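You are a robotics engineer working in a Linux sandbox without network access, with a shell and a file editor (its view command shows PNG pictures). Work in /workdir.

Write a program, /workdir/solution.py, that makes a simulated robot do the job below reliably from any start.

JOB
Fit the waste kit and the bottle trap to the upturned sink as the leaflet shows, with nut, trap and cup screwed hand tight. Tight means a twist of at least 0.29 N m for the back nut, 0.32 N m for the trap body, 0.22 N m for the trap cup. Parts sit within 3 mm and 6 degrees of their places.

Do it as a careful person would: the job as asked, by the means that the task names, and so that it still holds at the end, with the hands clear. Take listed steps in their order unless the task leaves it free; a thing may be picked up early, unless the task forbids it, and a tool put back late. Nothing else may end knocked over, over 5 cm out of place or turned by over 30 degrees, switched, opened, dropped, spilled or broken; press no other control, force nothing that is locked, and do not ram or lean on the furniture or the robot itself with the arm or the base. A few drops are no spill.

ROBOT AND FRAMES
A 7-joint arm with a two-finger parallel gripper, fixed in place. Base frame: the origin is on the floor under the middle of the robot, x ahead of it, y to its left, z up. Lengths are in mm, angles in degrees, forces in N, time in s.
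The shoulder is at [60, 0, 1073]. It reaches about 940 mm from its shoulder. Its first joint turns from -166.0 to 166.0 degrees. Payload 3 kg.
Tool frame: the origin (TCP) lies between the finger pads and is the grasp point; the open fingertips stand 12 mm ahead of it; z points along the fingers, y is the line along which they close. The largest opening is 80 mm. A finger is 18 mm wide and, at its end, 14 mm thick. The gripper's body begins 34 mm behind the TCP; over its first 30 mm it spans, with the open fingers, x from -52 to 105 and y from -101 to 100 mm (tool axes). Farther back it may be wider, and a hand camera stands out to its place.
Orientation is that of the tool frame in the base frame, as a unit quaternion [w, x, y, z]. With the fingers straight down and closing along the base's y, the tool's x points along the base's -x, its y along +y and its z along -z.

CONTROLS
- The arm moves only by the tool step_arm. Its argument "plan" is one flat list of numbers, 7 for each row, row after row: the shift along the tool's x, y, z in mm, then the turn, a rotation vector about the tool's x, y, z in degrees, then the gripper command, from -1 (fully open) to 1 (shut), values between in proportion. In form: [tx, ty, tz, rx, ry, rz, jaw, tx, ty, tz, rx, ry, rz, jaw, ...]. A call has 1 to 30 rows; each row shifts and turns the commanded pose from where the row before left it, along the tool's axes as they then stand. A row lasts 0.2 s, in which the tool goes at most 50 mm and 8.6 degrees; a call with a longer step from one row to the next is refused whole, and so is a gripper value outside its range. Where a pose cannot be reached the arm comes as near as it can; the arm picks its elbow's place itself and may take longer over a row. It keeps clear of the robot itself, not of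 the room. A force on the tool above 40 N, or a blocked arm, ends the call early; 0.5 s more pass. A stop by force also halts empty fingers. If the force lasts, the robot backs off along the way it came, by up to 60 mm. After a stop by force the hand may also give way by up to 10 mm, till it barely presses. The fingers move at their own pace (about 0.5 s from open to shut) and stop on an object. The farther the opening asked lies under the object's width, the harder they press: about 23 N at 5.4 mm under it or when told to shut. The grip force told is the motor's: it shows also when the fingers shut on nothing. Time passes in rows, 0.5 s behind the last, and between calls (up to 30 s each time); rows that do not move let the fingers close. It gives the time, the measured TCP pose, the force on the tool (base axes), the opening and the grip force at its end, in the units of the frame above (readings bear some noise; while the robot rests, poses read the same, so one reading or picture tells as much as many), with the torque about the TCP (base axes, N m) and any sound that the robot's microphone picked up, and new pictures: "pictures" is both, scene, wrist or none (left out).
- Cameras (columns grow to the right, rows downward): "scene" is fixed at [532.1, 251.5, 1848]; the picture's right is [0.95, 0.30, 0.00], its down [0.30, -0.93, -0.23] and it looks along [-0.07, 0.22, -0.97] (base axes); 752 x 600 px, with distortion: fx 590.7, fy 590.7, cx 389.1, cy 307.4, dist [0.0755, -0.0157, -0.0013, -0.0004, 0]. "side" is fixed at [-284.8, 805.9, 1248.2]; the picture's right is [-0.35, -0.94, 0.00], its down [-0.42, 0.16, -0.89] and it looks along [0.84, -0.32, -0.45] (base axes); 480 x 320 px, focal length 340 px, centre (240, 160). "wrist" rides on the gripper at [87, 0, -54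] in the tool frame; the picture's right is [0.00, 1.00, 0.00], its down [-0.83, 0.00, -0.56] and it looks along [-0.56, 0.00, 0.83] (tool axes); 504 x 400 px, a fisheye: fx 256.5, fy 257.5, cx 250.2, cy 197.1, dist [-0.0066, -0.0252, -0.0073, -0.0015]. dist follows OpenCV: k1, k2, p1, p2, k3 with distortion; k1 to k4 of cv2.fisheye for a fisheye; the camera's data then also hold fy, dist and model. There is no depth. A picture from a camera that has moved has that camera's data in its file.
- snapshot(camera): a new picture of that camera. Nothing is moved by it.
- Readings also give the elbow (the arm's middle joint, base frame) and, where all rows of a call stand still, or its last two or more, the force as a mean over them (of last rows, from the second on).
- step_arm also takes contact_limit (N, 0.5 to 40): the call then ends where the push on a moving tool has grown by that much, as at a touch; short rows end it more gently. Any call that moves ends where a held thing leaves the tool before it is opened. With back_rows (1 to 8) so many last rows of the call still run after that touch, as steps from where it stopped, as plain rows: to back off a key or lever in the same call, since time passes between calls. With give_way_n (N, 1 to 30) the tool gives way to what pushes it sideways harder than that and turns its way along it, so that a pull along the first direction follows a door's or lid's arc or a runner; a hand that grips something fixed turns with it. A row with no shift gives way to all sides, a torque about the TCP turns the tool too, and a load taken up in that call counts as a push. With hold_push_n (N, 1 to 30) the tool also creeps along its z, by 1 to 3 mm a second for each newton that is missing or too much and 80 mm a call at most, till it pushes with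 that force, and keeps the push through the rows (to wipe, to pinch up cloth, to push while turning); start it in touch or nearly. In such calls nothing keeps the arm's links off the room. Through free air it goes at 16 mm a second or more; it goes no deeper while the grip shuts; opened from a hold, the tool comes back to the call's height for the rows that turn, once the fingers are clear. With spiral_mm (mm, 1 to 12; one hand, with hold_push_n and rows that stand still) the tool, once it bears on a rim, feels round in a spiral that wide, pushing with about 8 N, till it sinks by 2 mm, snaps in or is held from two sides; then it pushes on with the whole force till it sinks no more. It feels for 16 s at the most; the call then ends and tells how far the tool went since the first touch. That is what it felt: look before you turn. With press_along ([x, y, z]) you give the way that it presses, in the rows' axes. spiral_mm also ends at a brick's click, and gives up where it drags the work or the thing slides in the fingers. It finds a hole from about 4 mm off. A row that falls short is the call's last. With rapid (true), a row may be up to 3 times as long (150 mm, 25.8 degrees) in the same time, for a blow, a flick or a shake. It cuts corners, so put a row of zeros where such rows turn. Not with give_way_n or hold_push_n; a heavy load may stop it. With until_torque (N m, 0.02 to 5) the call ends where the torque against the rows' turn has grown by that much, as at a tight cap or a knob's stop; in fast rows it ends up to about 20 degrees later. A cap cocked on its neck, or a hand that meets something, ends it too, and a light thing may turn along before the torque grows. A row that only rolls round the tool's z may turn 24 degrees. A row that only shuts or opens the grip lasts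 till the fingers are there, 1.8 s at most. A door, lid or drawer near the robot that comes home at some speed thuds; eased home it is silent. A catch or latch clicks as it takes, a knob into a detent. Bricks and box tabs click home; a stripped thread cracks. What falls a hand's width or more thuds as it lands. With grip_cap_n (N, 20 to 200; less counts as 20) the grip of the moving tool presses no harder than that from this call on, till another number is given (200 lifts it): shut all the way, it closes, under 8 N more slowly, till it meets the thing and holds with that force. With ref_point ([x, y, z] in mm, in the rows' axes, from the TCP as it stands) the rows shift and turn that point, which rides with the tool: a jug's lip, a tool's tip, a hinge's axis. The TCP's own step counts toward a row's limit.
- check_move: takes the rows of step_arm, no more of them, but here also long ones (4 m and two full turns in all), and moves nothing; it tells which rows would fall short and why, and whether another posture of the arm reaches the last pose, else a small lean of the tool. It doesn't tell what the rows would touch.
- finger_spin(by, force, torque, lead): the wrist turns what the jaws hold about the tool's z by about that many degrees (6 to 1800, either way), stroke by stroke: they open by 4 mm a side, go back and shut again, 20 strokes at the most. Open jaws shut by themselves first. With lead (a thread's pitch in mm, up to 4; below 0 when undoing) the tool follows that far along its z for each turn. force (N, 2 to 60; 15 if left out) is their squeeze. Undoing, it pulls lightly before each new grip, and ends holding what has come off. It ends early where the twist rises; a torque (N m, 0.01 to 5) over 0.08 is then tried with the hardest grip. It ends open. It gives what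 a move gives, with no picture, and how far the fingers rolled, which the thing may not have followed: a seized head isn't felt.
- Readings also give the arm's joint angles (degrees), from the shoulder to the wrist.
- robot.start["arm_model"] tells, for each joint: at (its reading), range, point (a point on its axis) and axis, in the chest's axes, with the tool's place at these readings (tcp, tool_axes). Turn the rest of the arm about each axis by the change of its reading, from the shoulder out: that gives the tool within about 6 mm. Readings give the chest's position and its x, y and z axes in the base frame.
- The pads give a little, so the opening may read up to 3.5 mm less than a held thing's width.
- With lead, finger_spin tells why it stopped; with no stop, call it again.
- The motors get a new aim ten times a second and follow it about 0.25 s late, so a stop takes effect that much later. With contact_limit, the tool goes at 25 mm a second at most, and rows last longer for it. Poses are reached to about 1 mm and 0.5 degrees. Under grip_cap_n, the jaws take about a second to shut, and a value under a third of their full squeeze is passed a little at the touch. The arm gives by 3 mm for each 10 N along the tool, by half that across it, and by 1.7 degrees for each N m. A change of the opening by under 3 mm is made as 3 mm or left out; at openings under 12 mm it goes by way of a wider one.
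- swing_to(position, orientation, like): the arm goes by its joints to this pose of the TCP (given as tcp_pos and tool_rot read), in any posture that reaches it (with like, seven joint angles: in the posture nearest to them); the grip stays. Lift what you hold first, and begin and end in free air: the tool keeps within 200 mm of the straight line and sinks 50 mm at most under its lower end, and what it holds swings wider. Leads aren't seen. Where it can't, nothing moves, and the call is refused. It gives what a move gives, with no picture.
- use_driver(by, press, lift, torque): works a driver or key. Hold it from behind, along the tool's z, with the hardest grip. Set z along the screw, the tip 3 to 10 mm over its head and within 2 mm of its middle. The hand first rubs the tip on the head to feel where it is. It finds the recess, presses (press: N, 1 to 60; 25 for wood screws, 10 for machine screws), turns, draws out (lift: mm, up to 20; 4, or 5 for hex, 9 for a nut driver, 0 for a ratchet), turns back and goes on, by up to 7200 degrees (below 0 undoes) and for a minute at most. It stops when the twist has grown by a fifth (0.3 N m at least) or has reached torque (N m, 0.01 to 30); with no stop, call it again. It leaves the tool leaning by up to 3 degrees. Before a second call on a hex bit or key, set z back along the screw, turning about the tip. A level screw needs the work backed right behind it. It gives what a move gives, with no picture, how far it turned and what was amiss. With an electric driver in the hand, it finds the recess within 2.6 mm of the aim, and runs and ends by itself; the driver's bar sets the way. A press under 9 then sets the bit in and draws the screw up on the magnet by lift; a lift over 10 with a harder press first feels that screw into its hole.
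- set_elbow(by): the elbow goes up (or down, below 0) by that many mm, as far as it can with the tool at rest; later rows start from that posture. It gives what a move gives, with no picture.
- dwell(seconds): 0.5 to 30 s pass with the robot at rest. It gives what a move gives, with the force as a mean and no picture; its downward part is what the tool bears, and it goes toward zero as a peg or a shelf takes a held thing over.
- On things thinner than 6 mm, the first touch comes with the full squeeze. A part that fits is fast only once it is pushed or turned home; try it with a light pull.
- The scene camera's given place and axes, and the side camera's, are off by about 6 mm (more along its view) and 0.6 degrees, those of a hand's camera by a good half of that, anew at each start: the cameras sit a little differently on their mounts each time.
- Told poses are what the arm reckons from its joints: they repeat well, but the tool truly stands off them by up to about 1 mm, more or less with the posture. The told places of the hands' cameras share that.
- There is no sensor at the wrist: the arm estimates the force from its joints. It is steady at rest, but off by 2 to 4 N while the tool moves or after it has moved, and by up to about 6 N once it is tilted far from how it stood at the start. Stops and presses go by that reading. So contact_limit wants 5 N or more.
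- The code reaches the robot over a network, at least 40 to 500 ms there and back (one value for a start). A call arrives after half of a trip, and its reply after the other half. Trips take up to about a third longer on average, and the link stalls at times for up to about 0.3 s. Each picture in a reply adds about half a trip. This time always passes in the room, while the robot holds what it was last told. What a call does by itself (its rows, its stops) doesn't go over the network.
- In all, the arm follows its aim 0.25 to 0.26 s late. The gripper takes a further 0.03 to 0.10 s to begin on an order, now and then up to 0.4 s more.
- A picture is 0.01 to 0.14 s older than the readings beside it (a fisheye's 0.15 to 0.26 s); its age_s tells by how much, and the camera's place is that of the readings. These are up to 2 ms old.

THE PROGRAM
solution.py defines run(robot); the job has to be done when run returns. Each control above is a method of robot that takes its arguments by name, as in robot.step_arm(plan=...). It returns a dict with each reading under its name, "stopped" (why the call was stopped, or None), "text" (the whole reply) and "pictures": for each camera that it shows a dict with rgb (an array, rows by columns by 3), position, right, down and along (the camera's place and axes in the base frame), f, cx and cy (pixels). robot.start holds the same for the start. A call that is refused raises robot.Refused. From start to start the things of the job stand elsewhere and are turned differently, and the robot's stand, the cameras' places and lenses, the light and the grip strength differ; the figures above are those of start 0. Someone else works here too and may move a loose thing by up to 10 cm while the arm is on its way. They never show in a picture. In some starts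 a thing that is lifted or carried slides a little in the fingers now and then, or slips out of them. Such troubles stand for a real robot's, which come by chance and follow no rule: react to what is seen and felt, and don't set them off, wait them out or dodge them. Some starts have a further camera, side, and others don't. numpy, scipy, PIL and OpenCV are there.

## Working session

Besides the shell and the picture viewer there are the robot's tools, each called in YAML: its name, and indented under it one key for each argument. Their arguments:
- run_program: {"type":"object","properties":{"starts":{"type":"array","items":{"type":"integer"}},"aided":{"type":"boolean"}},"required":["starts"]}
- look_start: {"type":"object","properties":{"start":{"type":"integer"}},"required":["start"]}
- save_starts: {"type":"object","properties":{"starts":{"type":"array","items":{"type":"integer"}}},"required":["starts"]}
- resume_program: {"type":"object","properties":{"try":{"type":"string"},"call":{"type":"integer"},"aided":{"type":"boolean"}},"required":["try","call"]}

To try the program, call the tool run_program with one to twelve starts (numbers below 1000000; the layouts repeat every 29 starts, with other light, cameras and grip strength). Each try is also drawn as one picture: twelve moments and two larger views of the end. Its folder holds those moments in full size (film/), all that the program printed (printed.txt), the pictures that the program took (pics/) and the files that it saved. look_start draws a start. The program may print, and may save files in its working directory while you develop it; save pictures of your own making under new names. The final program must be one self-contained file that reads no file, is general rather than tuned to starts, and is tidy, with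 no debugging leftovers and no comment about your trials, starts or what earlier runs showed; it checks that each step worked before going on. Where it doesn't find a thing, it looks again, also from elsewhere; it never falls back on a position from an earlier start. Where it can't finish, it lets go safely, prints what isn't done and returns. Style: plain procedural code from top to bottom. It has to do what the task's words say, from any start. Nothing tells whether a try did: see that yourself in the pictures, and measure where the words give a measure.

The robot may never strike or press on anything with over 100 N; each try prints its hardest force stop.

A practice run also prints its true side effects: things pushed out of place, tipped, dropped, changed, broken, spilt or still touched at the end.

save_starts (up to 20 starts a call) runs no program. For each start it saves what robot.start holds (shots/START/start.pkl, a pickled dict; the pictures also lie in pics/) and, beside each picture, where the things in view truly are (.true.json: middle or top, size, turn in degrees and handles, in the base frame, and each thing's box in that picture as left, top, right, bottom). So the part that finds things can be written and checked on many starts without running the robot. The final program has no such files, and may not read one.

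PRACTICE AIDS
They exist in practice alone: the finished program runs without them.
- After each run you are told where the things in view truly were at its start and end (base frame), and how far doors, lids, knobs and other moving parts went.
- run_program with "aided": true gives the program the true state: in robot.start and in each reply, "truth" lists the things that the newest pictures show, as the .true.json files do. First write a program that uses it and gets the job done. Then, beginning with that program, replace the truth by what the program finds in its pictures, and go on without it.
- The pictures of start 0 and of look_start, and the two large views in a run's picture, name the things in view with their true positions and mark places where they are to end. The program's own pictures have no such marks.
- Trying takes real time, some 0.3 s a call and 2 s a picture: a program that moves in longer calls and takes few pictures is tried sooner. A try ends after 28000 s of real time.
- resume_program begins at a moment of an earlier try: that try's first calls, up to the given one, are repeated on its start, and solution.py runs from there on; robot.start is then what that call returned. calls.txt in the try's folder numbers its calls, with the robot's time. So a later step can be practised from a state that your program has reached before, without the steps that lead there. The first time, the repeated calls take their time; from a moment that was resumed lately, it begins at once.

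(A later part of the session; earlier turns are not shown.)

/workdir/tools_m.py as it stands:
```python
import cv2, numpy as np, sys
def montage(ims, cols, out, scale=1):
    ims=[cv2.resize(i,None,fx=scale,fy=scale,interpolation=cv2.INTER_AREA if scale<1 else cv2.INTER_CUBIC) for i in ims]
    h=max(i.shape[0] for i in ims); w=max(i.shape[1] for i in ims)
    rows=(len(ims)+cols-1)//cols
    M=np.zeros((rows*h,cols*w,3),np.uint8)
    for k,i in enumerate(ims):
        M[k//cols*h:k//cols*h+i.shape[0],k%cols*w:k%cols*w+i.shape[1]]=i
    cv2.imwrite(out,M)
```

```bash
cd /workdir && cat src/p5.py && cat dev/o.py dev/t8.py
```

```text
# ---------------------------------------------------------------- choosing a grasp

WIDTH = dict(zip(PARTS, (6.6, 60.4, 7.5, 61.2, 53, 32.3, 3.8, 61)))  # the opening with the part in the grip
# A grip: the end of the part that faces the hand, the TCP's offset from the axis, and how far down the fingers go.
GRIPS = {name: [(EYE, side * radius, floor) for side in (1, -1) for floor in (-5, -1.2)]
         for name, radius in zip(RINGS, (27.3, 27.3, 29))}
GRIPS.update({COLLAR: [(EYE, 0, -6)], NUT: [(EYE, 0, -5)], TUBE: [(EYE, 0, 24)],
              BODY: [(EYE, 0, 33.5), (DOWN, 0, 25)], CUP: [(EYE, 0, -4), (DOWN, 0, 2)]})


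def gape(name):
    """The opening with which the fingers pass a part."""
    return WIDTH[name] + (16 if name in RINGS else 12)


def grasps(name):
    """The tool poses, in the part's frame, in which the hand touches it with its pads alone, and a cost for each."""
    G, cost = [], []
    for end, side, floor in GRIPS[name]:
        for tilt in (0, 8, 15, 22, 30, 45, 60, 75, 90)[:5 if side else 9]:
            c, s = np.cos(np.radians(tilt)), np.sin(np.radians(tilt))
            for sign in (1, -1)[:2 if tilt else 1]:
                g = shift(sign * 6 * s * s, side, floor + 12 * c + 9 * s) @ turn('y', sign * tilt) @ DOWN
                G += [end @ turn('z', a) @ g for a in range(0, 360, 15)]
                cost += [tilt / 45 + (2 if side and floor > -2 else 0)] * 24
    G, cost = np.array(G), np.array(cost)
    if name not in RINGS:
        barrel, *branches = pieces(name, EYE)
        for opening, things, least in ((gape(name), [barrel], 0.5), (WIDTH[name], branches, 2.5), (gape(name), branches, 2.5)):
            balls = hand_balls(opening)
            cost[(gaps(apply(G, balls[:, :3]), things) - balls[:, 3]).min(1) < least] = np.inf
    return G[cost < np.inf], cost[cost < np.inf]


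def effort(name, poses, G):
    """For each pose of the part and each grasp: the cost of taking or leaving it so, infinite if the arm cannot."""
    tools = (shift(z=2) @ poses[:, None] @ G).reshape(-1, 4, 4)
    cost = np.where(tools[:, 2, 2] < 0.1, lean(tools) / 60, np.inf)
    for back in (0, 20, 50):
        ok = cost < np.inf
        if ok.any():
            T = tools[ok] @ shift(z=-back)
            Q, margin = postures(T)
            room = clearance(T, Q, gape(name), solids(name), tips=3)
            cost[ok] += np.where((margin > 2) & (room > 3), np.maximum(0, 12 - room) / 3 + np.maximum(0, 15 - margin) / 12, np.inf)
    return cost.reshape(len(poses), len(G))


def stack_top(name):
    """How high the tail and the fitted parts stand over the sink's top, before this part goes on."""
    return max([67] + [SEAT[other] + half_height(other) for other in PARTS[:PARTS.index(name)]])


def half_height(name):
    return hull(name)[:, 2].max()


def hover_costs(name, G):
    """The poses of a part just over the stack, and for each with each grasp the cost of holding it there."""
    headings = [0] if name in KEYED else range(0, 360, 30)
    poses = np.array([S['sink'] @ shift(z=stack_top(name) + half_height(name) + 20) @ turn('z', a) for a in headings])
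    Q, margin = postures((poses[:, None] @ G).reshape(-1, 4, 4))
    cost = np.where(margin > 3, np.maximum(0, 30 - margin) / 15 + np.abs(Q[:, 6] + 60) / 150, np.inf)
    return poses, cost.reshape(len(poses), len(G))


def fitting_costs(name, G):
    """For each grasp: the cost of fitting the part with it, infinite if it does not serve for that."""
    tilt, askew = np.degrees(np.arccos(np.clip(-G[:, 2, 2], -1, 1))), np.degrees(np.arcsin(np.minimum(np.abs(G[:, 0, 1]), 1)))
    ok = tilt < (16 if name in RINGS or name == COLLAR else 1)
    if name in KEYED:
        ok &= askew < 31 if name == COLLAR else askew > 89
    cost = np.full(len(G), np.inf)
    cost[ok] = hover_costs(name, G[ok])[1].min(0) + tilt[ok] / 8 + (askew[ok] / 30 if name == COLLAR else 0)
    return cost


def free_poses(name):
    """Poses in which a part can be put down on the roomiest spots of the board."""
    things = solids(name)[2:]
    spots = apply(S['board'], np.mgrid[-400:401:20, -120:121:20, :1].reshape(3, -1).T)
    merit = np.minimum(gaps(spots, things), 110) - np.maximum(0, np.abs(norm((spots - S['points'][0])[:, :2], axis=1) - 600) - 130)
    poses = []
    for _ in range(7):
        spot = spots[merit.argmax()]
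        merit[norm(spots - spot, axis=1) < 75] = -np.inf
        poses += list(frame(S['board'][:3, :3], spot) @ rests(name, 30))
    P = apply(np.array(poses), hull(name))
    low, outside = P[..., 2] < BOARD + 8, (np.abs(apply(inv(S['board']), P)[..., :2]) > (436, 156)).any(-1)
    return np.array(poses)[(gaps(P, things).min(1) > 10) & ~(low & outside).any(1)]


def plan(name):
    """Chooses a grasp. Gives the part's pose, the grasp, and where to put the part down for a better one, if need be."""
    G, cost = grasps(name)
    T = S['at'][name]
    frames = np.array([T] if name in (BODY, CUP) else [T, T @ DOWN])
    take = effort(name, frames, G)
    frames, take, fitting = frames[take.argmin(0)], take.min(0) + cost, fitting_costs(name, G)
    i = (take + fitting).argmin()
    if take[i] + fitting[i] < 14:
        return frames[i], G[i], None
    poses, first = free_poses(name), np.argsort(take)[:60]
    if len(poses):
        price = np.where((np.abs(G[:, 2, 2]) < 0.01) & (G[:, 2, 3] > 0), 25, fitting)  # a level grasp at the top can stand it up
        onward = (effort(name, poses, G[price < np.inf]) + price[price < np.inf]).min(1)
        total = take[first] + effort(name, poses, G[first]) + (onward + norm(poses[:, :3, 3] - T[:3, 3], axis=1) / 300)[:, None]
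        p, k = np.unravel_index(total.argmin(), total.shape)
        if total[p, k] + 4 < take[i] + fitting[i]:
            return frames[first[k]], G[first[k]], poses[p]
    if take[i] + fitting[i] == np.inf:
        raise RuntimeError(f'the {name} cannot be grasped where it lies')
    return frames[i], G[i], None
import sys,pickle,glob,json,time
sys.path.insert(0,'/workdir')
from tools_m import montage
import os
for f in ('p1','p2','p3','p4','p5'):
    if os.path.exists(f'/workdir/src/{f}.py'): exec(compile(open(f'/workdir/src/{f}.py').read(),f,'exec'))
if not os.path.exists('/workdir/src/p3.py'): exec(open('/workdir/dev/see2.py').read())
np.set_printoptions(suppress=True, linewidth=200, precision=2)
S.update(mount=np.zeros(6),at={},on={},held=None,off={'wrist':np.zeros(6),'scene':np.zeros(6)})
learn_arm(pickle.load(open('/workdir/shots/0/start.pkl','rb')))
def lv(f,scene=False):
    d=pickle.load(open(glob.glob(f'/workdir/runs/{f}*.pkl')[0],'rb'))
    v=view_of(d['pic'],None if d['pic']['rgb'].shape[1]>600 else (frame(d['R'],d['p']),d['w']))
    v['truth']={t['name']:t for t in d.get('truth') or []}
    return v
def ortho(v,F,x0,x1,y0,y1,px,grid=10):
    X,Y=np.meshgrid(np.arange(x0,x1,px),np.arange(y1,y0,-px))
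    im=sample(v['rgb'],project(v,apply(F,np.dstack([X,Y,0*X]).reshape(-1,3))).reshape(*X.shape,2))[:,:,::-1].copy()
    for x in range(int(np.ceil(x0/grid))*grid,x1,grid):
        for y in range(int(np.ceil(y0/grid))*grid,y1,grid):
            cv2.circle(im,(int((x-x0)/px),int((y1-y)/px)),2 if x%(5*grid)==0 and y%(5*grid)==0 else 0,(0,0,255) if x==0 or y==0 else (0,255,0),-1)
    return im
def lying(side): return turn('y',7)@turn('x',side*86.5)
def true_starts(t):
    n=t['name']; T=shift(*t['centre'])@turn('z',t['yaw'])
    if n==BODY and t['tilt']>30: return [T@lying(s)@shift(x=-15.3) for s in (1,-1)]
    if n==TUBE and t['tilt']>30: return [T@turn('x',90),T@turn('y',90)]
    return [T@shift(x={COLLAR:-17.4,BODY:-15.3}.get(n,0))]
def setup(tr):
    t=tr['sink kit board']; S['board']=shift(*t['centre'][:2],BOARD)@turn('z',t['yaw']); S['sink']=S['board']@shift(0,30,100)
def draw(im,v,shape,T,col,sc=1,gap=2,others=()):
    P,D=outline(shape,apply(inv(T),camera(v)[:3,3]),gap); W=apply(T,P); W=W[unhidden(v,W,others)]
    for x,y in (project(v,W)+.5)*sc-.5: 
        if 0<=x<im.shape[1]-1 and 0<=y<im.shape[0]-1: im[int(round(y)),int(round(x))]=col
def bench_true(v):
    tr=v['truth']; S['board']=shift(*tr[SEAL]['centre'][:2],752)@turn('z',-45)@shift(250,60); S['sink']=S['board']@shift(0,30,100)
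    S['off']['scene']=np.zeros(6)
    both=PLANK+[(None if F is None else shift(0,30,100)@F, [apply(shift(0,30,100),np.array(p,float)) for p in pr] if F is None else pr) for F,pr in SINK]
    fit(both,S['board'],[v],[.01]*6,mount=[5,5,5,.6,.6,.6],gap=6,reaches=(12,10,8,6,4,3,2,1.5))
def lp(run,name):
    x=pickle.load(open(f'{run}/{name.replace(" ","_")}.pkl','rb'))
    return [view_of(v,v['hand']) for v in x] if isinstance(x,list) else x
def load_state(run):
    st=lp(run,'state'); S.update({k:st[k] for k in ('sink','board','leaflet','off')}); S['at']={}; S['fixtures']=fixtures(); return st['truth']
def err(n,T,t):
    c=apply(T,np.array([{COLLAR:17.4,BODY:15.3}.get(n,0),0,0]))
    tilt=np.degrees(np.arccos(np.clip(T[2,2],-1,1)))
    if n not in (BODY,CUP): tilt=min(tilt,180-tilt)
    return norm(c-t['centre']), tilt-t['tilt'], (wrap(heading(T)-t['yaw']) if n in (BODY,COLLAR) else 0)
RUNS=sorted(os.path.dirname(f) for f in glob.glob('/workdir/runs/0[12][80]_start*/state.pkl'))
exec(open('/workdir/dev/o.py').read())
def desc(name,T,g,P):
    W=T@g; Q,m=postures(W[None])
    s=f"tilt{np.degrees(np.arccos(np.clip(-g[2,2],-1,1))):.0f} lean{lean(W):.0f} m{m[0]:.0f} room{clearance(W[None],Q,gape(name),solids(name))[0]:.1f}"
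    if name in RINGS: s+=f" z{g[2,3]:.0f} az{wrap(heading(W)+45):.0f}"
    if P is not None: s+=f" -> {(inv(S['board'])@P)[:2,3].round()} {'up' if P[2,2]>.9 else 'LYING' if abs(P[2,2])<.9 else 'DOWN'} lean{lean(P@g):.0f} |"
    return s
for run in RUNS[int(sys.argv[1])::2]:
    tr=load_state(run); 
    for n in PARTS:
        V=lp(run,n); t=tr[n]
        area=frame(S['board'][:3,:3],[t['centre'][0]+5,t['centre'][1]-4,756 if n in RAILS else 749])
        q,T=best_fit(n,[T for a,T in search(SHAPE[n],rests(n,15),V[0],area,(30,30),1.5,n,gap=4)],V,[])
        if lean(T)<7: T=shift(*T[:3,3])@turn('z',heading(T if n in KEYED else area))
        e=err(n,T,t)
        if e[0]>3 or q<.55: print('BAD',n,q,e)
        S['at'][n]=T
    pickle.dump(S['at'],open(run+'/at.pkl','wb'))
    for n in PARTS:
        t0=time.time(); out=''
        try:
            for k in range(4):
                T,g,P=plan(n); out+=' '+desc(n,T,g,P)
                if P is None: break
                S['at'][n]=P
        except RuntimeError as e: out+=' FAIL '+str(e)
        print(run[-2:],f'{n:16s} {time.time()-t0:.1f}s',out)
        S['at'][n]=S['sink']@shift(z=SEAT[n])
```

View /workdir/start0/pics/000_scene.png

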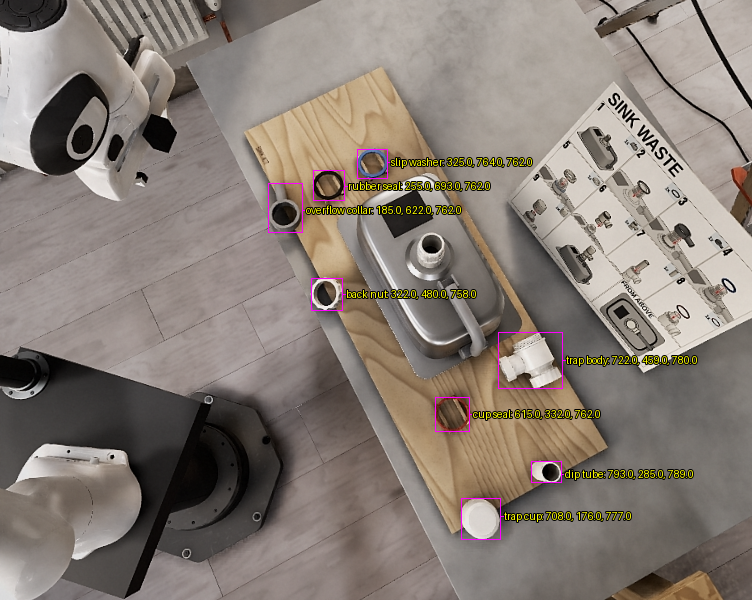

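```bash
cd /workdir && cat dev/d1.py && ls dev runs tmp | head -120 && cat tools_m.py
```

```text
import pickle, time
def save(name, obj):
    if isinstance(obj, list): obj = [{k: x for k, x in v.items() if k not in ('img', 'log', 'tints') + PARTS} for v in obj]
    pickle.dump(obj, open(name + '.pkl', 'wb'))
def run(robot):
    np.set_printoptions(suppress=True, linewidth=200, precision=2)
    S.update(robot=robot, jaw=-1, held=None, at={}, fixtures=[], off={'wrist': np.zeros(6), 'scene': np.zeros(6)})
    learn_arm(robot.start); note(robot.start)
    scene = look_from_above(1 if S['reply']['joint angles'][0] > 45 else -1)
    truth = {t['name']: t for t in S['reply']['truth']}
    print('bench', find_bench(scene), S['sink'][:3, 3], heading(S['sink']), S['board'][:3, 3], heading(S['board']), S['leaflet'][:3, 3], heading(S['leaflet']), lean(S['leaflet']))
    views = look_around(S['sink'][:3, 3] + [0, 0, 45], 4)
    save('scene', [scene]); save('tail', views)
    print('calib', calibrate(views, scene), S['sink'][:3, 3], heading(S['sink']), S['board'][:3, 3], S['off'])
    for t in S['reply']['truth']: truth.setdefault(t['name'], t)
    for n in PARTS:
        if n in truth: S['at'][n] = shift(*truth[n]['centre'])
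    for n in PARTS:
        if n in truth:
            save(n.replace(' ', '_'), look_around(np.array(truth[n]['centre']) + np.random.randn(3) * 5, 2, n))
            for t in S['reply']['truth']: truth[t['name']] = t
    save('state', {'truth': truth, **{k: S[k] for k in ('sink', 'board', 'leaflet', 'off')}})
    print('t', S['reply']['t'])
dev:
base.py
d1.py
d2.py
dbg.py
dbg2.py
e1.py
e10.py
e11.py
e12.py
e13.py
e14.py
e2.py
e3.py
e4.py
e5.py
e6.py
e7.py
e8.py
e9.py
geo.py
kin0.py
m1.py
m2.py
mv.py
o.py
see.py
see2.py
shapes.py
t1.py
t2.py
t3.py
t4.py
t5.py
t6.py
t7.py
t8.py
v.py
vt.py

runs:
003_start1
004_start4
005_start22
006_start6
007_start6
008_start6
009_start6
010_start29
010_start30
010_start31
010_start32
010_start33
010_start34
010_start35
010_start36
010_start37
010_start38
010_start39
010_start40
011_start9
012_start9
013_start9
014_start9
015_start9
016_start9
017_start9
018_start58
018_start66
018_start68
018_start69
018_start70
018_start72
018_start75
018_start80
018_start81
018_start82
018_start84
018_start86
019_start58
019_start81
020_start58
020_start60
020_start67
020_start70
020_start77
020_start81
020_start82
020_start84

tmp:
004_start4.png
005_start22.png
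a.png
a.py
a.txt
b.png
b.txt
b29.png
b30.png
b31.png
b32.png
b33.png
b34.png
b35.png
b36.png
b37.png
b38.png
b39.png
b40.png
m.png
m2.png
import cv2, numpy as np, sys
def montage(ims, cols, out, scale=1):
    ims=[cv2.resize(i,None,fx=scale,fy=scale,interpolation=cv2.INTER_AREA if scale<1 else cv2.INTER_CUBIC) for i in ims]
    h=max(i.shape[0] for i in ims); w=max(i.shape[1] for i in ims)
    rows=(len(ims)+cols-1)//cols
    M=np.zeros((rows*h,cols*w,3),np.uint8)
    for k,i in enumerate(ims):
        M[k//cols*h:k//cols*h+i.shape[0],k%cols*w:k%cols*w+i.shape[1]]=i
    cv2.imwrite(out,M)
```

```bash
cd /workdir && for f in mv e7 e8 e9 e10 e11 e12 e13 e14; do echo "#### $f"; cat dev/$f.py; done | cut -c1-220 | head -330
```

```text
#### mv
import sys,glob; sys.path.insert(0,'/workdir/dev')
from v import *
run=sys.argv[1]; a=int(sys.argv[2]); b=int(sys.argv[3]); sc=float(sys.argv[4]) if len(sys.argv)>4 else 1
fs=sorted(glob.glob(f'/workdir/runs/{run}/v*.pkl'))[a:b]
ims=[]
for f in fs:
    im=bgr(pickle.load(open(f,'rb'))); cv2.putText(im,f.split('/')[-1][:-4],(5,20),0,0.6,(0,255,255),2); ims.append(im)
montage(ims,int(sys.argv[5]) if len(sys.argv)>5 else 4,'/workdir/tmp/m.png',sc)
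#### e7

def run(robot):
    np.set_printoptions(suppress=True, linewidth=200)
    begin(robot); S['mount'] = np.zeros(6)
    T = {t['name']: t for t in robot.start['truth']}
    sink = [t for n, t in T.items() if 'sink' in n and 'leaf' not in n]
    c = np.array([495 - 2.5, 579 + 2.5, 852.])
    tail = calib(c); c = tail[:3, 3]
    print([(t['name'], t['centre']) for t in robot.snapshot(camera='wrist')['truth']])
    U, V = unit([1, -1, 0]), unit([1, 1, 0])
    # seal
    n = 'rubber seal'; p = np.array([*(c + -246.4 * U - 90 * V)[:2], 762]); R = down(135)
    over(p, R); goto(p + [0, 0, 50], R); T0 = locate(n, p); p = T0[:3, 3]
    g = p + [0, 0, 8] + R[:, 1] * 27.3
    jaw(24); goto(g + [0, 0, 25], R); goto(g, R, mm=10); fine(g, R); jaw(16); jaw(0); show('gripped')
    G = np.linalg.inv(tool()) @ T0
    goto(S['p'] + [0, 0, 30], mm=10); G = in_hand(n, tool() @ G); tp(n)
    over(c, R, 980); G = in_hand(n, tool() @ G); tp(n)
    g = np.array([c[0], c[1], 0]) - R @ G[:3, 3]; g[2] = 919 + 12 + 1.5
    goto(g + [0, 0, 15], R); fine(g, R); G = in_hand(n, tool() @ G); tp(n); show('above')
    jaw(18); robot.dwell(seconds=1); wrist('dropped'); tp(n)
    goto(S['p'] + [0, 0, 40]); wrist('dropped'); tp(n)
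    # collar
    n = 'overflow collar'; t = T[n]; yaw = t['yaw']; p = np.array(t['centre']) - 17.4 * rot([0, 0, 1], yaw)[:, 0]
    R = down(yaw + 180); jaw(80)
    over(p, R); goto(p + [0, 0, 50], R); T0 = locate(n, p, yaw); p = T0[:3, 3]
    g = p + [0, 0, 6]
    goto(g, R, mm=10); fine(g, R); jaw(66); jaw(0); show('gripped')
    G = np.linalg.inv(tool()) @ T0
    goto(S['p'] + [0, 0, 30], mm=10); G = in_hand(n, tool() @ G); tp(n)
    W = upright([c[0], c[1], 940], -45) @ np.linalg.inv(G)
    over(W[:3, 3], W[:3, :3], 990); G = in_hand(n, tool() @ G); tp(n)
    W = upright([c[0], c[1], 932], -45) @ np.linalg.inv(G)
    to(W); fine(W[:3, 3], W[:3, :3]); show('above'); wrist('above')
    W = upright([c[0], c[1], 914], -45) @ np.linalg.inv(G)
    to(W, mm=5, contact_limit=8); show('in1'); fine(W[:3, 3], W[:3, :3]); wrist('in1'); tp(n)
    for z in (905, 895, 885, 880, 875, 872):
        W = upright([c[0], c[1], z], -45) @ np.linalg.inv(G)
        r = to(W, mm=3, contact_limit=8); show(f'in {z}')
        if r['stopped']: print(extra(r)); break
    wrist('in'); tp(n)
    jaw(75); goto(S['p'] + [0, 0, 70]); wrist('in'); tp(n); tp('rubber seal')
#### e8

def run(robot):
    np.set_printoptions(suppress=True, linewidth=200)
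    begin(robot); S['mount'] = np.array([-0.86, 1.54, 1.75, 0.05, 0.3, 0.2]); c = np.array([495.33, 580.35, 852.])
    note(robot.dwell(seconds=0.5))
    U, V = unit([1, -1, 0]), unit([1, 1, 0])
    n = 'slip washer'; p = np.array([325., 764, 762]); R = down(135); jaw(76)
    over(p, R); goto(p + [0, 0, 50], R); T0 = locate(n, p); p = T0[:3, 3]
    g = p + [0, 0, 6]
    goto(g, R, mm=10); fine(g, R); jaw(66); jaw(0); show('gripped')
    G = np.linalg.inv(tool()) @ T0
    goto(S['p'] + [0, 0, 30], mm=10); G = in_hand(n, tool() @ G); tp(n)
    over(c, R, 980); G = in_hand(n, tool() @ G); tp(n)
    g = np.array([c[0], c[1], 925]) - R @ G[:3, 3]
    goto(g, R); fine(g, R)
    for z in (912, 890, 886):
        g = np.array([c[0], c[1], z]) - R @ G[:3, 3]
        r = goto(g, R, mm=3, contact_limit=8); show(f'in {z}')
    tp(n); jaw(75); goto(S['p'] + [0, 0, 70]); wrist('in'); tp(n)
    n = 'back nut'; p = np.array([128., 779, 759]); R = down(265); jaw(80)
    over(p, R); goto(p + [0, 0, 50], R); T0 = locate(n, p); p = T0[:3, 3]
    g = p + [0, 0, 7]
    goto(g, R, mm=10); fine(g, R); jaw(66); jaw(0); show('gripped')
    G = np.linalg.inv(tool()) @ T0
    goto(S['p'] + [0, 0, 30], mm=10); G = in_hand(n, tool() @ G); tp(n)
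    R = down(225)
    over(c, R, 980); G = in_hand(n, tool() @ G); tp(n)
    g = np.array([c[0], c[1], 930]) - R @ G[:3, 3]
    goto(g, R); fine(g, R)
    for z in (918, 900):
        g = np.array([c[0], c[1], z]) - R @ G[:3, 3]
        r = goto(g, R, mm=2, contact_limit=8); show(f'in {z}'); print(extra(r))
    tp(n); wrist('on')
    for k in range(6):
        r = note(robot.finger_spin(by=360, force=15, torque=0.4, lead=2)); show('spin'); print(extra(r)); tp(n); wrist('spun')
        if r['stopped']: break
    S['jaw'] = -1
    goto(S['p'] + [0, 0, 70]); wrist('in'); tp(n)
#### e9

def lying(c, yaw, side):
    return frame(rot([0, 0, 1], yaw) @ rot([0, 1, 0], 7) @ rot([1, 0, 0], side * 86.5), c)

def run(robot):
    np.set_printoptions(suppress=True, linewidth=200)
    begin(robot); S['mount'] = np.array([-0.86, 1.54, 1.75, 0.05, 0.3, 0.2]); c = np.array([495.33, 580.35, 852.])
    note(robot.dwell(seconds=0.5))
    n = 'trap body'; p = np.array([664., 247, 780]); R = down(200); jaw(80)
    over(p, R); V = []
    for yaw in (160, 240):
        goto(p + [0, 0, 90], down(yaw)); V.append(wrist('body'))
    best = []
    for side in (1, -1):
        T = lying(p, 25, side); T[:3, 3] -= 15.3 * T[:3, 0]
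        T, q = fit(SHAPES[n], T, V, [5, 5, 5, 5, 5, 5], (12, 10, 8, 6, 4, 3, 2, 1.5)); print(side, q, T.round(3).tolist())
    goto(p + [0, 0, 200], down(200))
#### e10

def run(robot):
    begin(robot); S['mount'] = np.array([-0.86, 1.54, 1.75, 0.05, 0.3, 0.2])
    S['board'] = shift(474, 559, 752) @ turn('z', -45); S['sink'] = shift(493, 580, 852) @ turn('z', -45); S['leaflet'] = shift(628, 777, 740) @ turn('z', -35) @ turn('x', 63)
    T = np.array([[0.897, 0.09, 0.433, 651.108], [0.423, 0.105, -0.9, 240.357], [-0.126, 0.99, 0.057, 781.48], [0.0, 0.0, 0.0, 1.0]])
    T[:3, :3] = Rot.from_matrix(T[:3, :3]).as_matrix()
    S['at'] = {BODY: T, TUBE: shift(701, 347, 789), CUP: shift(746, 187, 773)}
    n = BODY
    def top_grasp(th, side, flip):
        c, s = np.cos(np.radians(th)), np.sin(np.radians(th))
        z = np.array([0, -side * c, -s]); y = np.array([flip, 0, 0.]); x = np.cross(y, z)
        y0 = -3 - 5 * np.cos(np.radians(2 * th)) ** 2 + 12 * c - 9 * s
        return frame(np.c_[x, y, z], [0, side * y0, 33.3 + 9 * c + 12 * s])
    C = np.array([top_grasp(th, 1, f) for th in (0, 15, 30, 45) for f in (1, -1)])
    Q, m = postures(T @ C); print(m, clearance(T @ C, Q, 68, n))
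    g = top_grasp(0, 1, 1)
    P = np.array([S['board'] @ shift(u, v, 43.5) @ turn('z', a) for u, v in ((-370, -60), (-330, -120), (-100, -125), (100, -125)) for a in range(0, 360, 30)])
    for f in (1, -1):
        g = top_grasp(0, 1, f)
        Q, m = postures(P @ g); cl = clearance(P @ g, Q, 68, n)
        print(np.round(m).reshape(4, -1)); print(np.round(cl).reshape(4, -1))
#### e11

def run(robot):
    begin(robot); S['mount'] = np.array([-0.86, 1.54, 1.75, 0.05, 0.3, 0.2])
    S['board'] = shift(474, 559, 752) @ turn('z', -45); S['sink'] = shift(493, 580, 852) @ turn('z', -45); S['leaflet'] = shift(628, 777, 740) @ turn('z', -35) @ turn('x', 63)
    T = np.array([[0.897, 0.09, 0.433, 651.108], [0.423, 0.105, -0.9, 240.357], [-0.126, 0.99, 0.057, 781.48], [0.0, 0.0, 0.0, 1.0]])
    T[:3, :3] = Rot.from_matrix(T[:3, :3]).as_matrix()
    S['at'] = {BODY: T, TUBE: shift(701, 347, 789), CUP: shift(746, 187, 773)}
    n = BODY
    def top_grasp(th, side, flip):
        c, s = np.cos(np.radians(th)), np.sin(np.radians(th))
        z = np.array([0, -side * c, -s]); y = np.array([flip, 0, 0.]); x = np.cross(y, z)
        y0 = -3 - 5 * np.cos(np.radians(2 * th)) ** 2 + 12 * c - 9 * s
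        return frame(np.c_[x, y, z], [0, side * y0, 33.3 + 9 * c + 12 * s])
    g = top_grasp(0, 1, -1); G = T @ g
    jaws(70); travel(G @ shift(z=-50)); show('pre')
    move(G, mm=8, contact_limit=8); settle(G); jaws(0); show('grip'); wrist('grip')
    S['grip'] = inv(S['tool']) @ T; S['held'] = n
    move(shift(z=25) @ S['tool'], mm=8); in_hand(n); tp(n)
    P = S['board'] @ shift(-330, -110, 43.5) @ turn('z', 270)
    travel(shift(z=30) @ P @ inv(S['grip'])); show('over'); in_hand(n); tp(n)
    r = note(robot.set_elbow(by=100)); show('elbow'); print(extra(r))
    W = P @ inv(S['grip'])
    move(shift(z=8) @ W, mm=8); print(follow([shift(z=-4) @ W], mm=2, contact_limit=6)); show('down'); tp(n)
    jaws(75); S['held'] = None; move(S['tool'] @ shift(z=-45), mm=15); tp(n)
    S['at'][n] = P
    V = []
    for a in (-40, 40):
        travel(P @ shift(z=100) @ turn('z', a) @ DOWN); V.append(wrist('stand')); show('look')
    T, q = fit(SHAPE[n], P, V, [5, 5, 1, 1, 1, 5], (12, 8, 6, 4, 3, 2, 1.5)); print(ps(T), q); S['at'][n] = T
    G = T @ shift(z=45.5) @ DOWN
    move(shift(z=25) @ G); jaws(66); move(G, mm=8, contact_limit=8); settle(G); jaws(0); show('grip')
    S['grip'] = inv(S['tool']) @ T; S['held'] = n
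    move(shift(z=25) @ S['tool'], mm=8); in_hand(n); tp(n)
    P = S['sink'] @ shift(z=67 + 43.5 + 30) @ turn('z', -90)
    travel(P @ inv(S['grip'])); in_hand(n); show('above')
    S['sink'], q = fit(TAIL, S['sink'], [wrist('tail')], [3, 3, .1, .01, .01, .01], others=[(SHAPE[n], S['tool'] @ S['grip']), (SHAPE[NUT], S['sink'] @ shift(z=42))]); print(ps(S['sink']), q)
    W = S['sink'] @ shift(z=67 + 43.5 + 4) @ turn('z', -90) @ inv(S['grip'])
    move(W, mm=10); settle(W); wrist('above')
    print(follow([shift(z=-20) @ W], mm=2, contact_limit=6)); show('down'); tp(n); wrist('on')
    for k in range(8):
        r = note(robot.finger_spin(by=180, force=15, torque=0.42, lead=2.3)); show('spin'); print(extra(r)); tp(n); wrist('spun')
        if r['stopped']: break
    S['jaw'] = -1; S['held'] = None
    move(shift(z=50) @ S['tool']); wrist('done')
#### e12

def run(robot):
    begin(robot); S['mount'] = np.array([-0.86, 1.54, 1.75, 0.05, 0.3, 0.2])
    S['board'] = shift(474, 559, 752) @ turn('z', -45); S['sink'] = shift(493, 580, 852) @ turn('z', -45); S['leaflet'] = shift(628, 777, 740) @ turn('z', -35) @ turn('x', 63)
    T = np.array([[0.897, 0.09, 0.433, 651.108], [0.423, 0.105, -0.9, 240.357], [-0.126, 0.99, 0.057, 781.48], [0.0, 0.0, 0.0, 1.0]])
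    T[:3, :3] = Rot.from_matrix(T[:3, :3]).as_matrix()
    S['at'] = {BODY: T, TUBE: shift(701, 347, 789), CUP: shift(746, 187, 773)}
    n = BODY
    def top_grasp(th, side, flip):
        c, s = np.cos(np.radians(th)), np.sin(np.radians(th))
        z = np.array([0, -side * c, -s]); y = np.array([flip, 0, 0.]); x = np.cross(y, z)
        y0 = -3 - 5 * np.cos(np.radians(2 * th)) ** 2 + 12 * c - 9 * s
        return frame(np.c_[x, y, z], [0, side * y0, 33.3 + 9 * c + 12 * s])
    g = top_grasp(0, 1, -1); G = T @ g
    jaws(70); travel(G @ shift(z=-50)); show('pre')
    move(G, mm=8, contact_limit=8); settle(G); jaws(0); show('grip'); wrist('grip')
    S['grip'] = inv(S['tool']) @ T; S['held'] = n
    move(shift(z=25) @ S['tool'], mm=8); in_hand(n); tp(n)
    P = S['board'] @ shift(-330, -110, 43.5) @ turn('z', 270)
    travel(shift(z=30) @ P @ inv(S['grip'])); show('over'); in_hand(n); tp(n)
    r = note(robot.set_elbow(by=100)); show('elbow'); print(extra(r))
    W = P @ inv(S['grip'])
    move(shift(z=8) @ W, mm=8); print(follow([shift(z=-4) @ W], mm=2, contact_limit=6)); show('down'); tp(n)
    jaws(75); S['held'] = None; move(S['tool'] @ shift(z=-45), mm=15); tp(n)
    S['at'][n] = P
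    V = []
    for a in (-40, 40):
        travel(P @ shift(z=100) @ turn('z', a) @ DOWN); V.append(wrist('stand')); show('look')
    T, q = fit(SHAPE[n], P, V, [5, 5, 1, 1, 1, 5], (12, 8, 6, 4, 3, 2, 1.5)); print(ps(T), q); S['at'][n] = T
    G = T @ shift(z=45.5) @ turn('z', 180) @ DOWN
    travel(shift(z=25) @ G); jaws(66); move(G, mm=8, contact_limit=8); settle(G); jaws(0); show('grip')
    S['grip'] = inv(S['tool']) @ T; S['held'] = n
    move(shift(z=25) @ S['tool'], mm=8); in_hand(n); tp(n)
    P = S['sink'] @ shift(z=67 + 43.5 + 30)
    travel(P @ inv(S['grip'])); in_hand(n); show('above')
    S['sink'], q = fit(TAIL, S['sink'], [wrist('tail')], [3, 3, .1, .01, .01, .01], others=[(SHAPE[n], S['tool'] @ S['grip']), (SHAPE[NUT], S['sink'] @ shift(z=42))]); print(ps(S['sink']), q)
    W = S['sink'] @ shift(z=67 + 43.5 + 4) @ inv(S['grip'])
    move(W, mm=10); settle(W); wrist('above')
    print(follow([shift(z=-20) @ W], mm=2, contact_limit=6)); show('down'); tp(n); wrist('on')
    r = note(robot.finger_spin(by=1500, force=15, torque=0.4, lead=2.3)); show('spin'); print(extra(r)); tp(n); wrist('spun')
    for tq in (0.4, 0.5, 0.6, 0.7):
        r = note(robot.finger_spin(by=90, force=30, torque=tq, lead=2.3)); show('spin'); print(extra(r)); tp(n); tp('upturned sink')
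    S['jaw'] = -1; S['held'] = None
    move(shift(z=50) @ S['tool']); wrist('done')
    S['at'][n] = S['sink'] @ shift(z=94.5)
    n = TUBE; T = S['at'][n]
    travel(T @ shift(z=90) @ turn('z', 200) @ DOWN); jaws(50)
    T, q = fit(SHAPE[n], T, [wrist('tube')], [5, 5, .3, .1, .1, .1]); print(ps(T), q)
    G = T @ shift(z=37.5 - 1) @ turn('z', 200) @ DOWN
    move(G, mm=8, contact_limit=8); settle(G); jaws(0); show('grip')
    S['grip'] = inv(S['tool']) @ T; S['held'] = n
    move(shift(z=25) @ S['tool'], mm=8); in_hand(n); tp(n)
    P = S['sink'] @ shift(z=138 + 37.5 + 25) @ turn('z', -20)
    travel(P @ inv(S['grip'])); in_hand(n); show('above')
    B, q = fit(SHAPE[BODY], S['at'][BODY], [wrist('body')], [3, 3, .5, .3, .3, 5], others=[(SHAPE[n], S['tool'] @ S['grip'])]); print(ps(B), q)
    W = shift(*B[:2, 3], 1030) @ turn('z', -65) @ inv(S['grip'])
    move(W, mm=10); settle(W); wrist('above')
    move(shift(z=-35) @ W, mm=5, contact_limit=8); show('in'); tp(n)
    for k in range(22):
        r = step([[0, 0, 1.5, 0, 0, 0], np.zeros(6), np.zeros(6)]); print(r['tcp_pos'], r['wrist_force'], extra(r))
        if r['wrist_force'][2] > 25 or r['stopped']: break
    tp(n); wrist('in')
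    jaws(50); S['held'] = None; move(shift(z=40) @ S['tool']); tp(n); wrist('in')
#### e13

def run(robot):
    begin(robot); S['mount'] = np.array([-0.86, 1.54, 1.75, 0.05, 0.3, 0.2])
    S['board'] = shift(474, 559, 752) @ turn('z', -45); S['sink'] = shift(493, 580, 852) @ turn('z', -45); S['leaflet'] = shift(628, 777, 740) @ turn('z', -35) @ turn('x', 63)
    T = np.array([[0.897, 0.09, 0.433, 651.108], [0.423, 0.105, -0.9, 240.357], [-0.126, 0.99, 0.057, 781.48], [0.0, 0.0, 0.0, 1.0]])
    T[:3, :3] = Rot.from_matrix(T[:3, :3]).as_matrix()
    S['at'] = {BODY: T, TUBE: shift(701, 347, 789), CUP: shift(746, 187, 773)}
    n = BODY
    def top_grasp(th, side, flip):
        c, s = np.cos(np.radians(th)), np.sin(np.radians(th))
        z = np.array([0, -side * c, -s]); y = np.array([flip, 0, 0.]); x = np.cross(y, z)
        y0 = -3 - 5 * np.cos(np.radians(2 * th)) ** 2 + 12 * c - 9 * s
        return frame(np.c_[x, y, z], [0, side * y0, 33.3 + 9 * c + 12 * s])
    g = top_grasp(0, 1, -1); G = T @ g
    jaws(70); travel(G @ shift(z=-50)); show('pre')
    move(G, mm=8, contact_limit=8); settle(G); jaws(0); show('grip'); wrist('grip')
    S['grip'] = inv(S['tool']) @ T; S['held'] = n
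    move(shift(z=25) @ S['tool'], mm=8); in_hand(n); tp(n)
    P = S['board'] @ shift(-330, -110, 43.5) @ turn('z', 270)
    travel(shift(z=30) @ P @ inv(S['grip'])); show('over'); in_hand(n); tp(n)
    r = note(robot.set_elbow(by=100)); show('elbow'); print(extra(r))
    W = P @ inv(S['grip'])
    move(shift(z=8) @ W, mm=8); print(follow([shift(z=-4) @ W], mm=2, contact_limit=6)); show('down'); tp(n)
    jaws(75); S['held'] = None; move(S['tool'] @ shift(z=-45), mm=15); tp(n)
    S['at'][n] = P
    V = []
    for a in (-40, 40):
        travel(P @ shift(z=100) @ turn('z', a) @ DOWN); V.append(wrist('stand')); show('look')
    T, q = fit(SHAPE[n], P, V, [5, 5, 1, 1, 1, 5], (12, 8, 6, 4, 3, 2, 1.5)); print(ps(T), q); S['at'][n] = T
    G = T @ shift(z=45.5) @ turn('z', -90) @ DOWN
    travel(shift(z=25) @ G); jaws(66); move(G, mm=8, contact_limit=8); settle(G); jaws(0); show('grip')
    S['grip'] = inv(S['tool']) @ T; S['held'] = n
    move(shift(z=25) @ S['tool'], mm=8); in_hand(n); tp(n)
    P = S['sink'] @ shift(z=67 + 43.5 + 25)
    travel(P @ inv(S['grip']) @ shift(x=-45)); in_hand(n); show('above')
    stack = TAIL + [(shift(z=z) @ F, pr) for m, z in ((COLLAR, 21), (NUT, 42)) for F, pr in SHAPE[m]]
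    S['sink'], q = fit(stack, S['sink'], [wrist('tail')], [3, 3, .1, .01, .01, .01], others=[(SHAPE[n], S['tool'] @ S['grip'])]); print(ps(S['sink']), q)
    W = S['sink'] @ shift(z=67 + 43.5 + 4) @ inv(S['grip'])
    move(shift(z=10) @ W, mm=10)
    for k, d in enumerate([(0, 0)] + [(1.3 * np.cos(a), 1.3 * np.sin(a)) for a in np.arange(6) * np.pi / 3]):
        A = shift(*d) @ W; move(A, mm=10); settle(A)
        follow([shift(z=-20) @ A], mm=2, contact_limit=6); show('down'); tp(n)
        if S['tool'][2, 3] < W[2, 3] - 9: break
    else: return
    wrist('on')
    r = note(robot.finger_spin(by=1500, force=15, torque=0.4, lead=2.3)); show('spin'); print(extra(r)); tp(n); wrist('spun')
    for tq in (0.4, 0.5, 0.6, 0.7):
        r = note(robot.finger_spin(by=90, force=30, torque=tq, lead=2.3)); show('spin'); print(extra(r)); tp(n); tp('upturned sink')
    S['jaw'] = -1; S['held'] = None
    move(shift(z=50) @ S['tool']); wrist('done')
    S['at'][n] = S['sink'] @ shift(z=94.5)
    n = TUBE; T = S['at'][n]
    travel(T @ shift(z=90) @ turn('z', 200) @ DOWN); jaws(50)
    T, q = fit(SHAPE[n], T, [wrist('tube')], [5, 5, .3, .1, .1, .1]); print(ps(T), q)
    G = T @ shift(z=37.5 - 1) @ turn('z', 200) @ DOWN
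    move(G, mm=8, contact_limit=8); settle(G); jaws(0); show('grip')
    S['grip'] = inv(S['tool']) @ T; S['held'] = n
    move(shift(z=25) @ S['tool'], mm=8); in_hand(n); tp(n)
    P = S['sink'] @ shift(z=138 + 37.5 + 25) @ turn('z', -20)
    travel(P @ inv(S['grip'])); in_hand(n); show('above')
    B, q = fit(SHAPE[BODY], S['at'][BODY], [wrist('body')], [3, 3, .5, .3, .3, 5], others=[(SHAPE[n], S['tool'] @ S['grip'])]); print(ps(B), q)
    W = shift(*B[:2, 3], 1030) @ turn('z', -65) @ inv(S['grip'])
    move(W, mm=10); settle(W); wrist('above')
    move(shift(z=-35) @ W, mm=5, contact_limit=8); show('in'); tp(n)
    for k in range(30):
        r = step([[0, 0, 1.5, 0, 0, 0], np.zeros(6), np.zeros(6)]); print(r['tcp_pos'], r['wrist_force'], extra(r)[1:])
        if r['wrist_force'][2] > 20 or r['stopped']: break
    tp(n); wrist('in')
    jaws(50); S['held'] = None; move(shift(z=40) @ S['tool']); tp(n); wrist('in')
#### e14

def run(robot):
    begin(robot); S['mount'] = np.array([-0.86, 1.54, 1.75, 0.05, 0.3, 0.2])
    S['board'] = shift(474, 559, 752) @ turn('z', -45); S['sink'] = shift(493.4, 582.2, 852) @ turn('z', -45); S['leaflet'] = shift(628, 777, 740) @ turn('z', -35) @ turn('x', 63)
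    S['at'] = {BODY: S['sink'] @ shift(z=94.5), TUBE: S['sink'] @ shift(z=122.5), CUP: shift(746, 187, 773)}
    jaws(50); move(shift(z=20) @ S['tool']); jaws(12)
    W = S['sink'] @ shift(z=160 + 12 + 4) @ turn('z', -90) @ DOWN
    travel(shift(z=20) @ W); move(W); settle(W)
    print(follow([shift(z=-30) @ W], mm=2, contact_limit=38)); show('push'); print(extra(S['reply'])); tp(TUBE)
    move(shift(z=30) @ W); V = [wrist('tube')]
    for a in (-30, -150):
        travel(S['sink'] @ shift(z=190) @ turn('z', a) @ DOWN); V.append(wrist('tube'))
    stack = TAIL + [(shift(z=z) @ F, pr) for m, z in ((COLLAR, 21), (NUT, 42), (BODY, 94.5), (TUBE, 122.5)) for F, pr in SHAPE[m]]
    S['sink'], q = fit(stack, S['sink'], V, [3, 3, .1, .01, .01, .01]); print(ps(S['sink']), q)
    n = CUP_SEAL; T = shift(615, 332, 762); jaws(24)
    R = turn('z', -135) @ DOWN
    travel(T @ shift(z=60) @ turn('z', -45) @ DOWN)
    T, q = fit(SHAPE[n], T, [wrist('seal')], [5, 5, .3, .1, .1, .1]); print(ps(T), q)
    G = T @ turn('z', -45) @ shift(y=-29, z=10.8) @ DOWN
```

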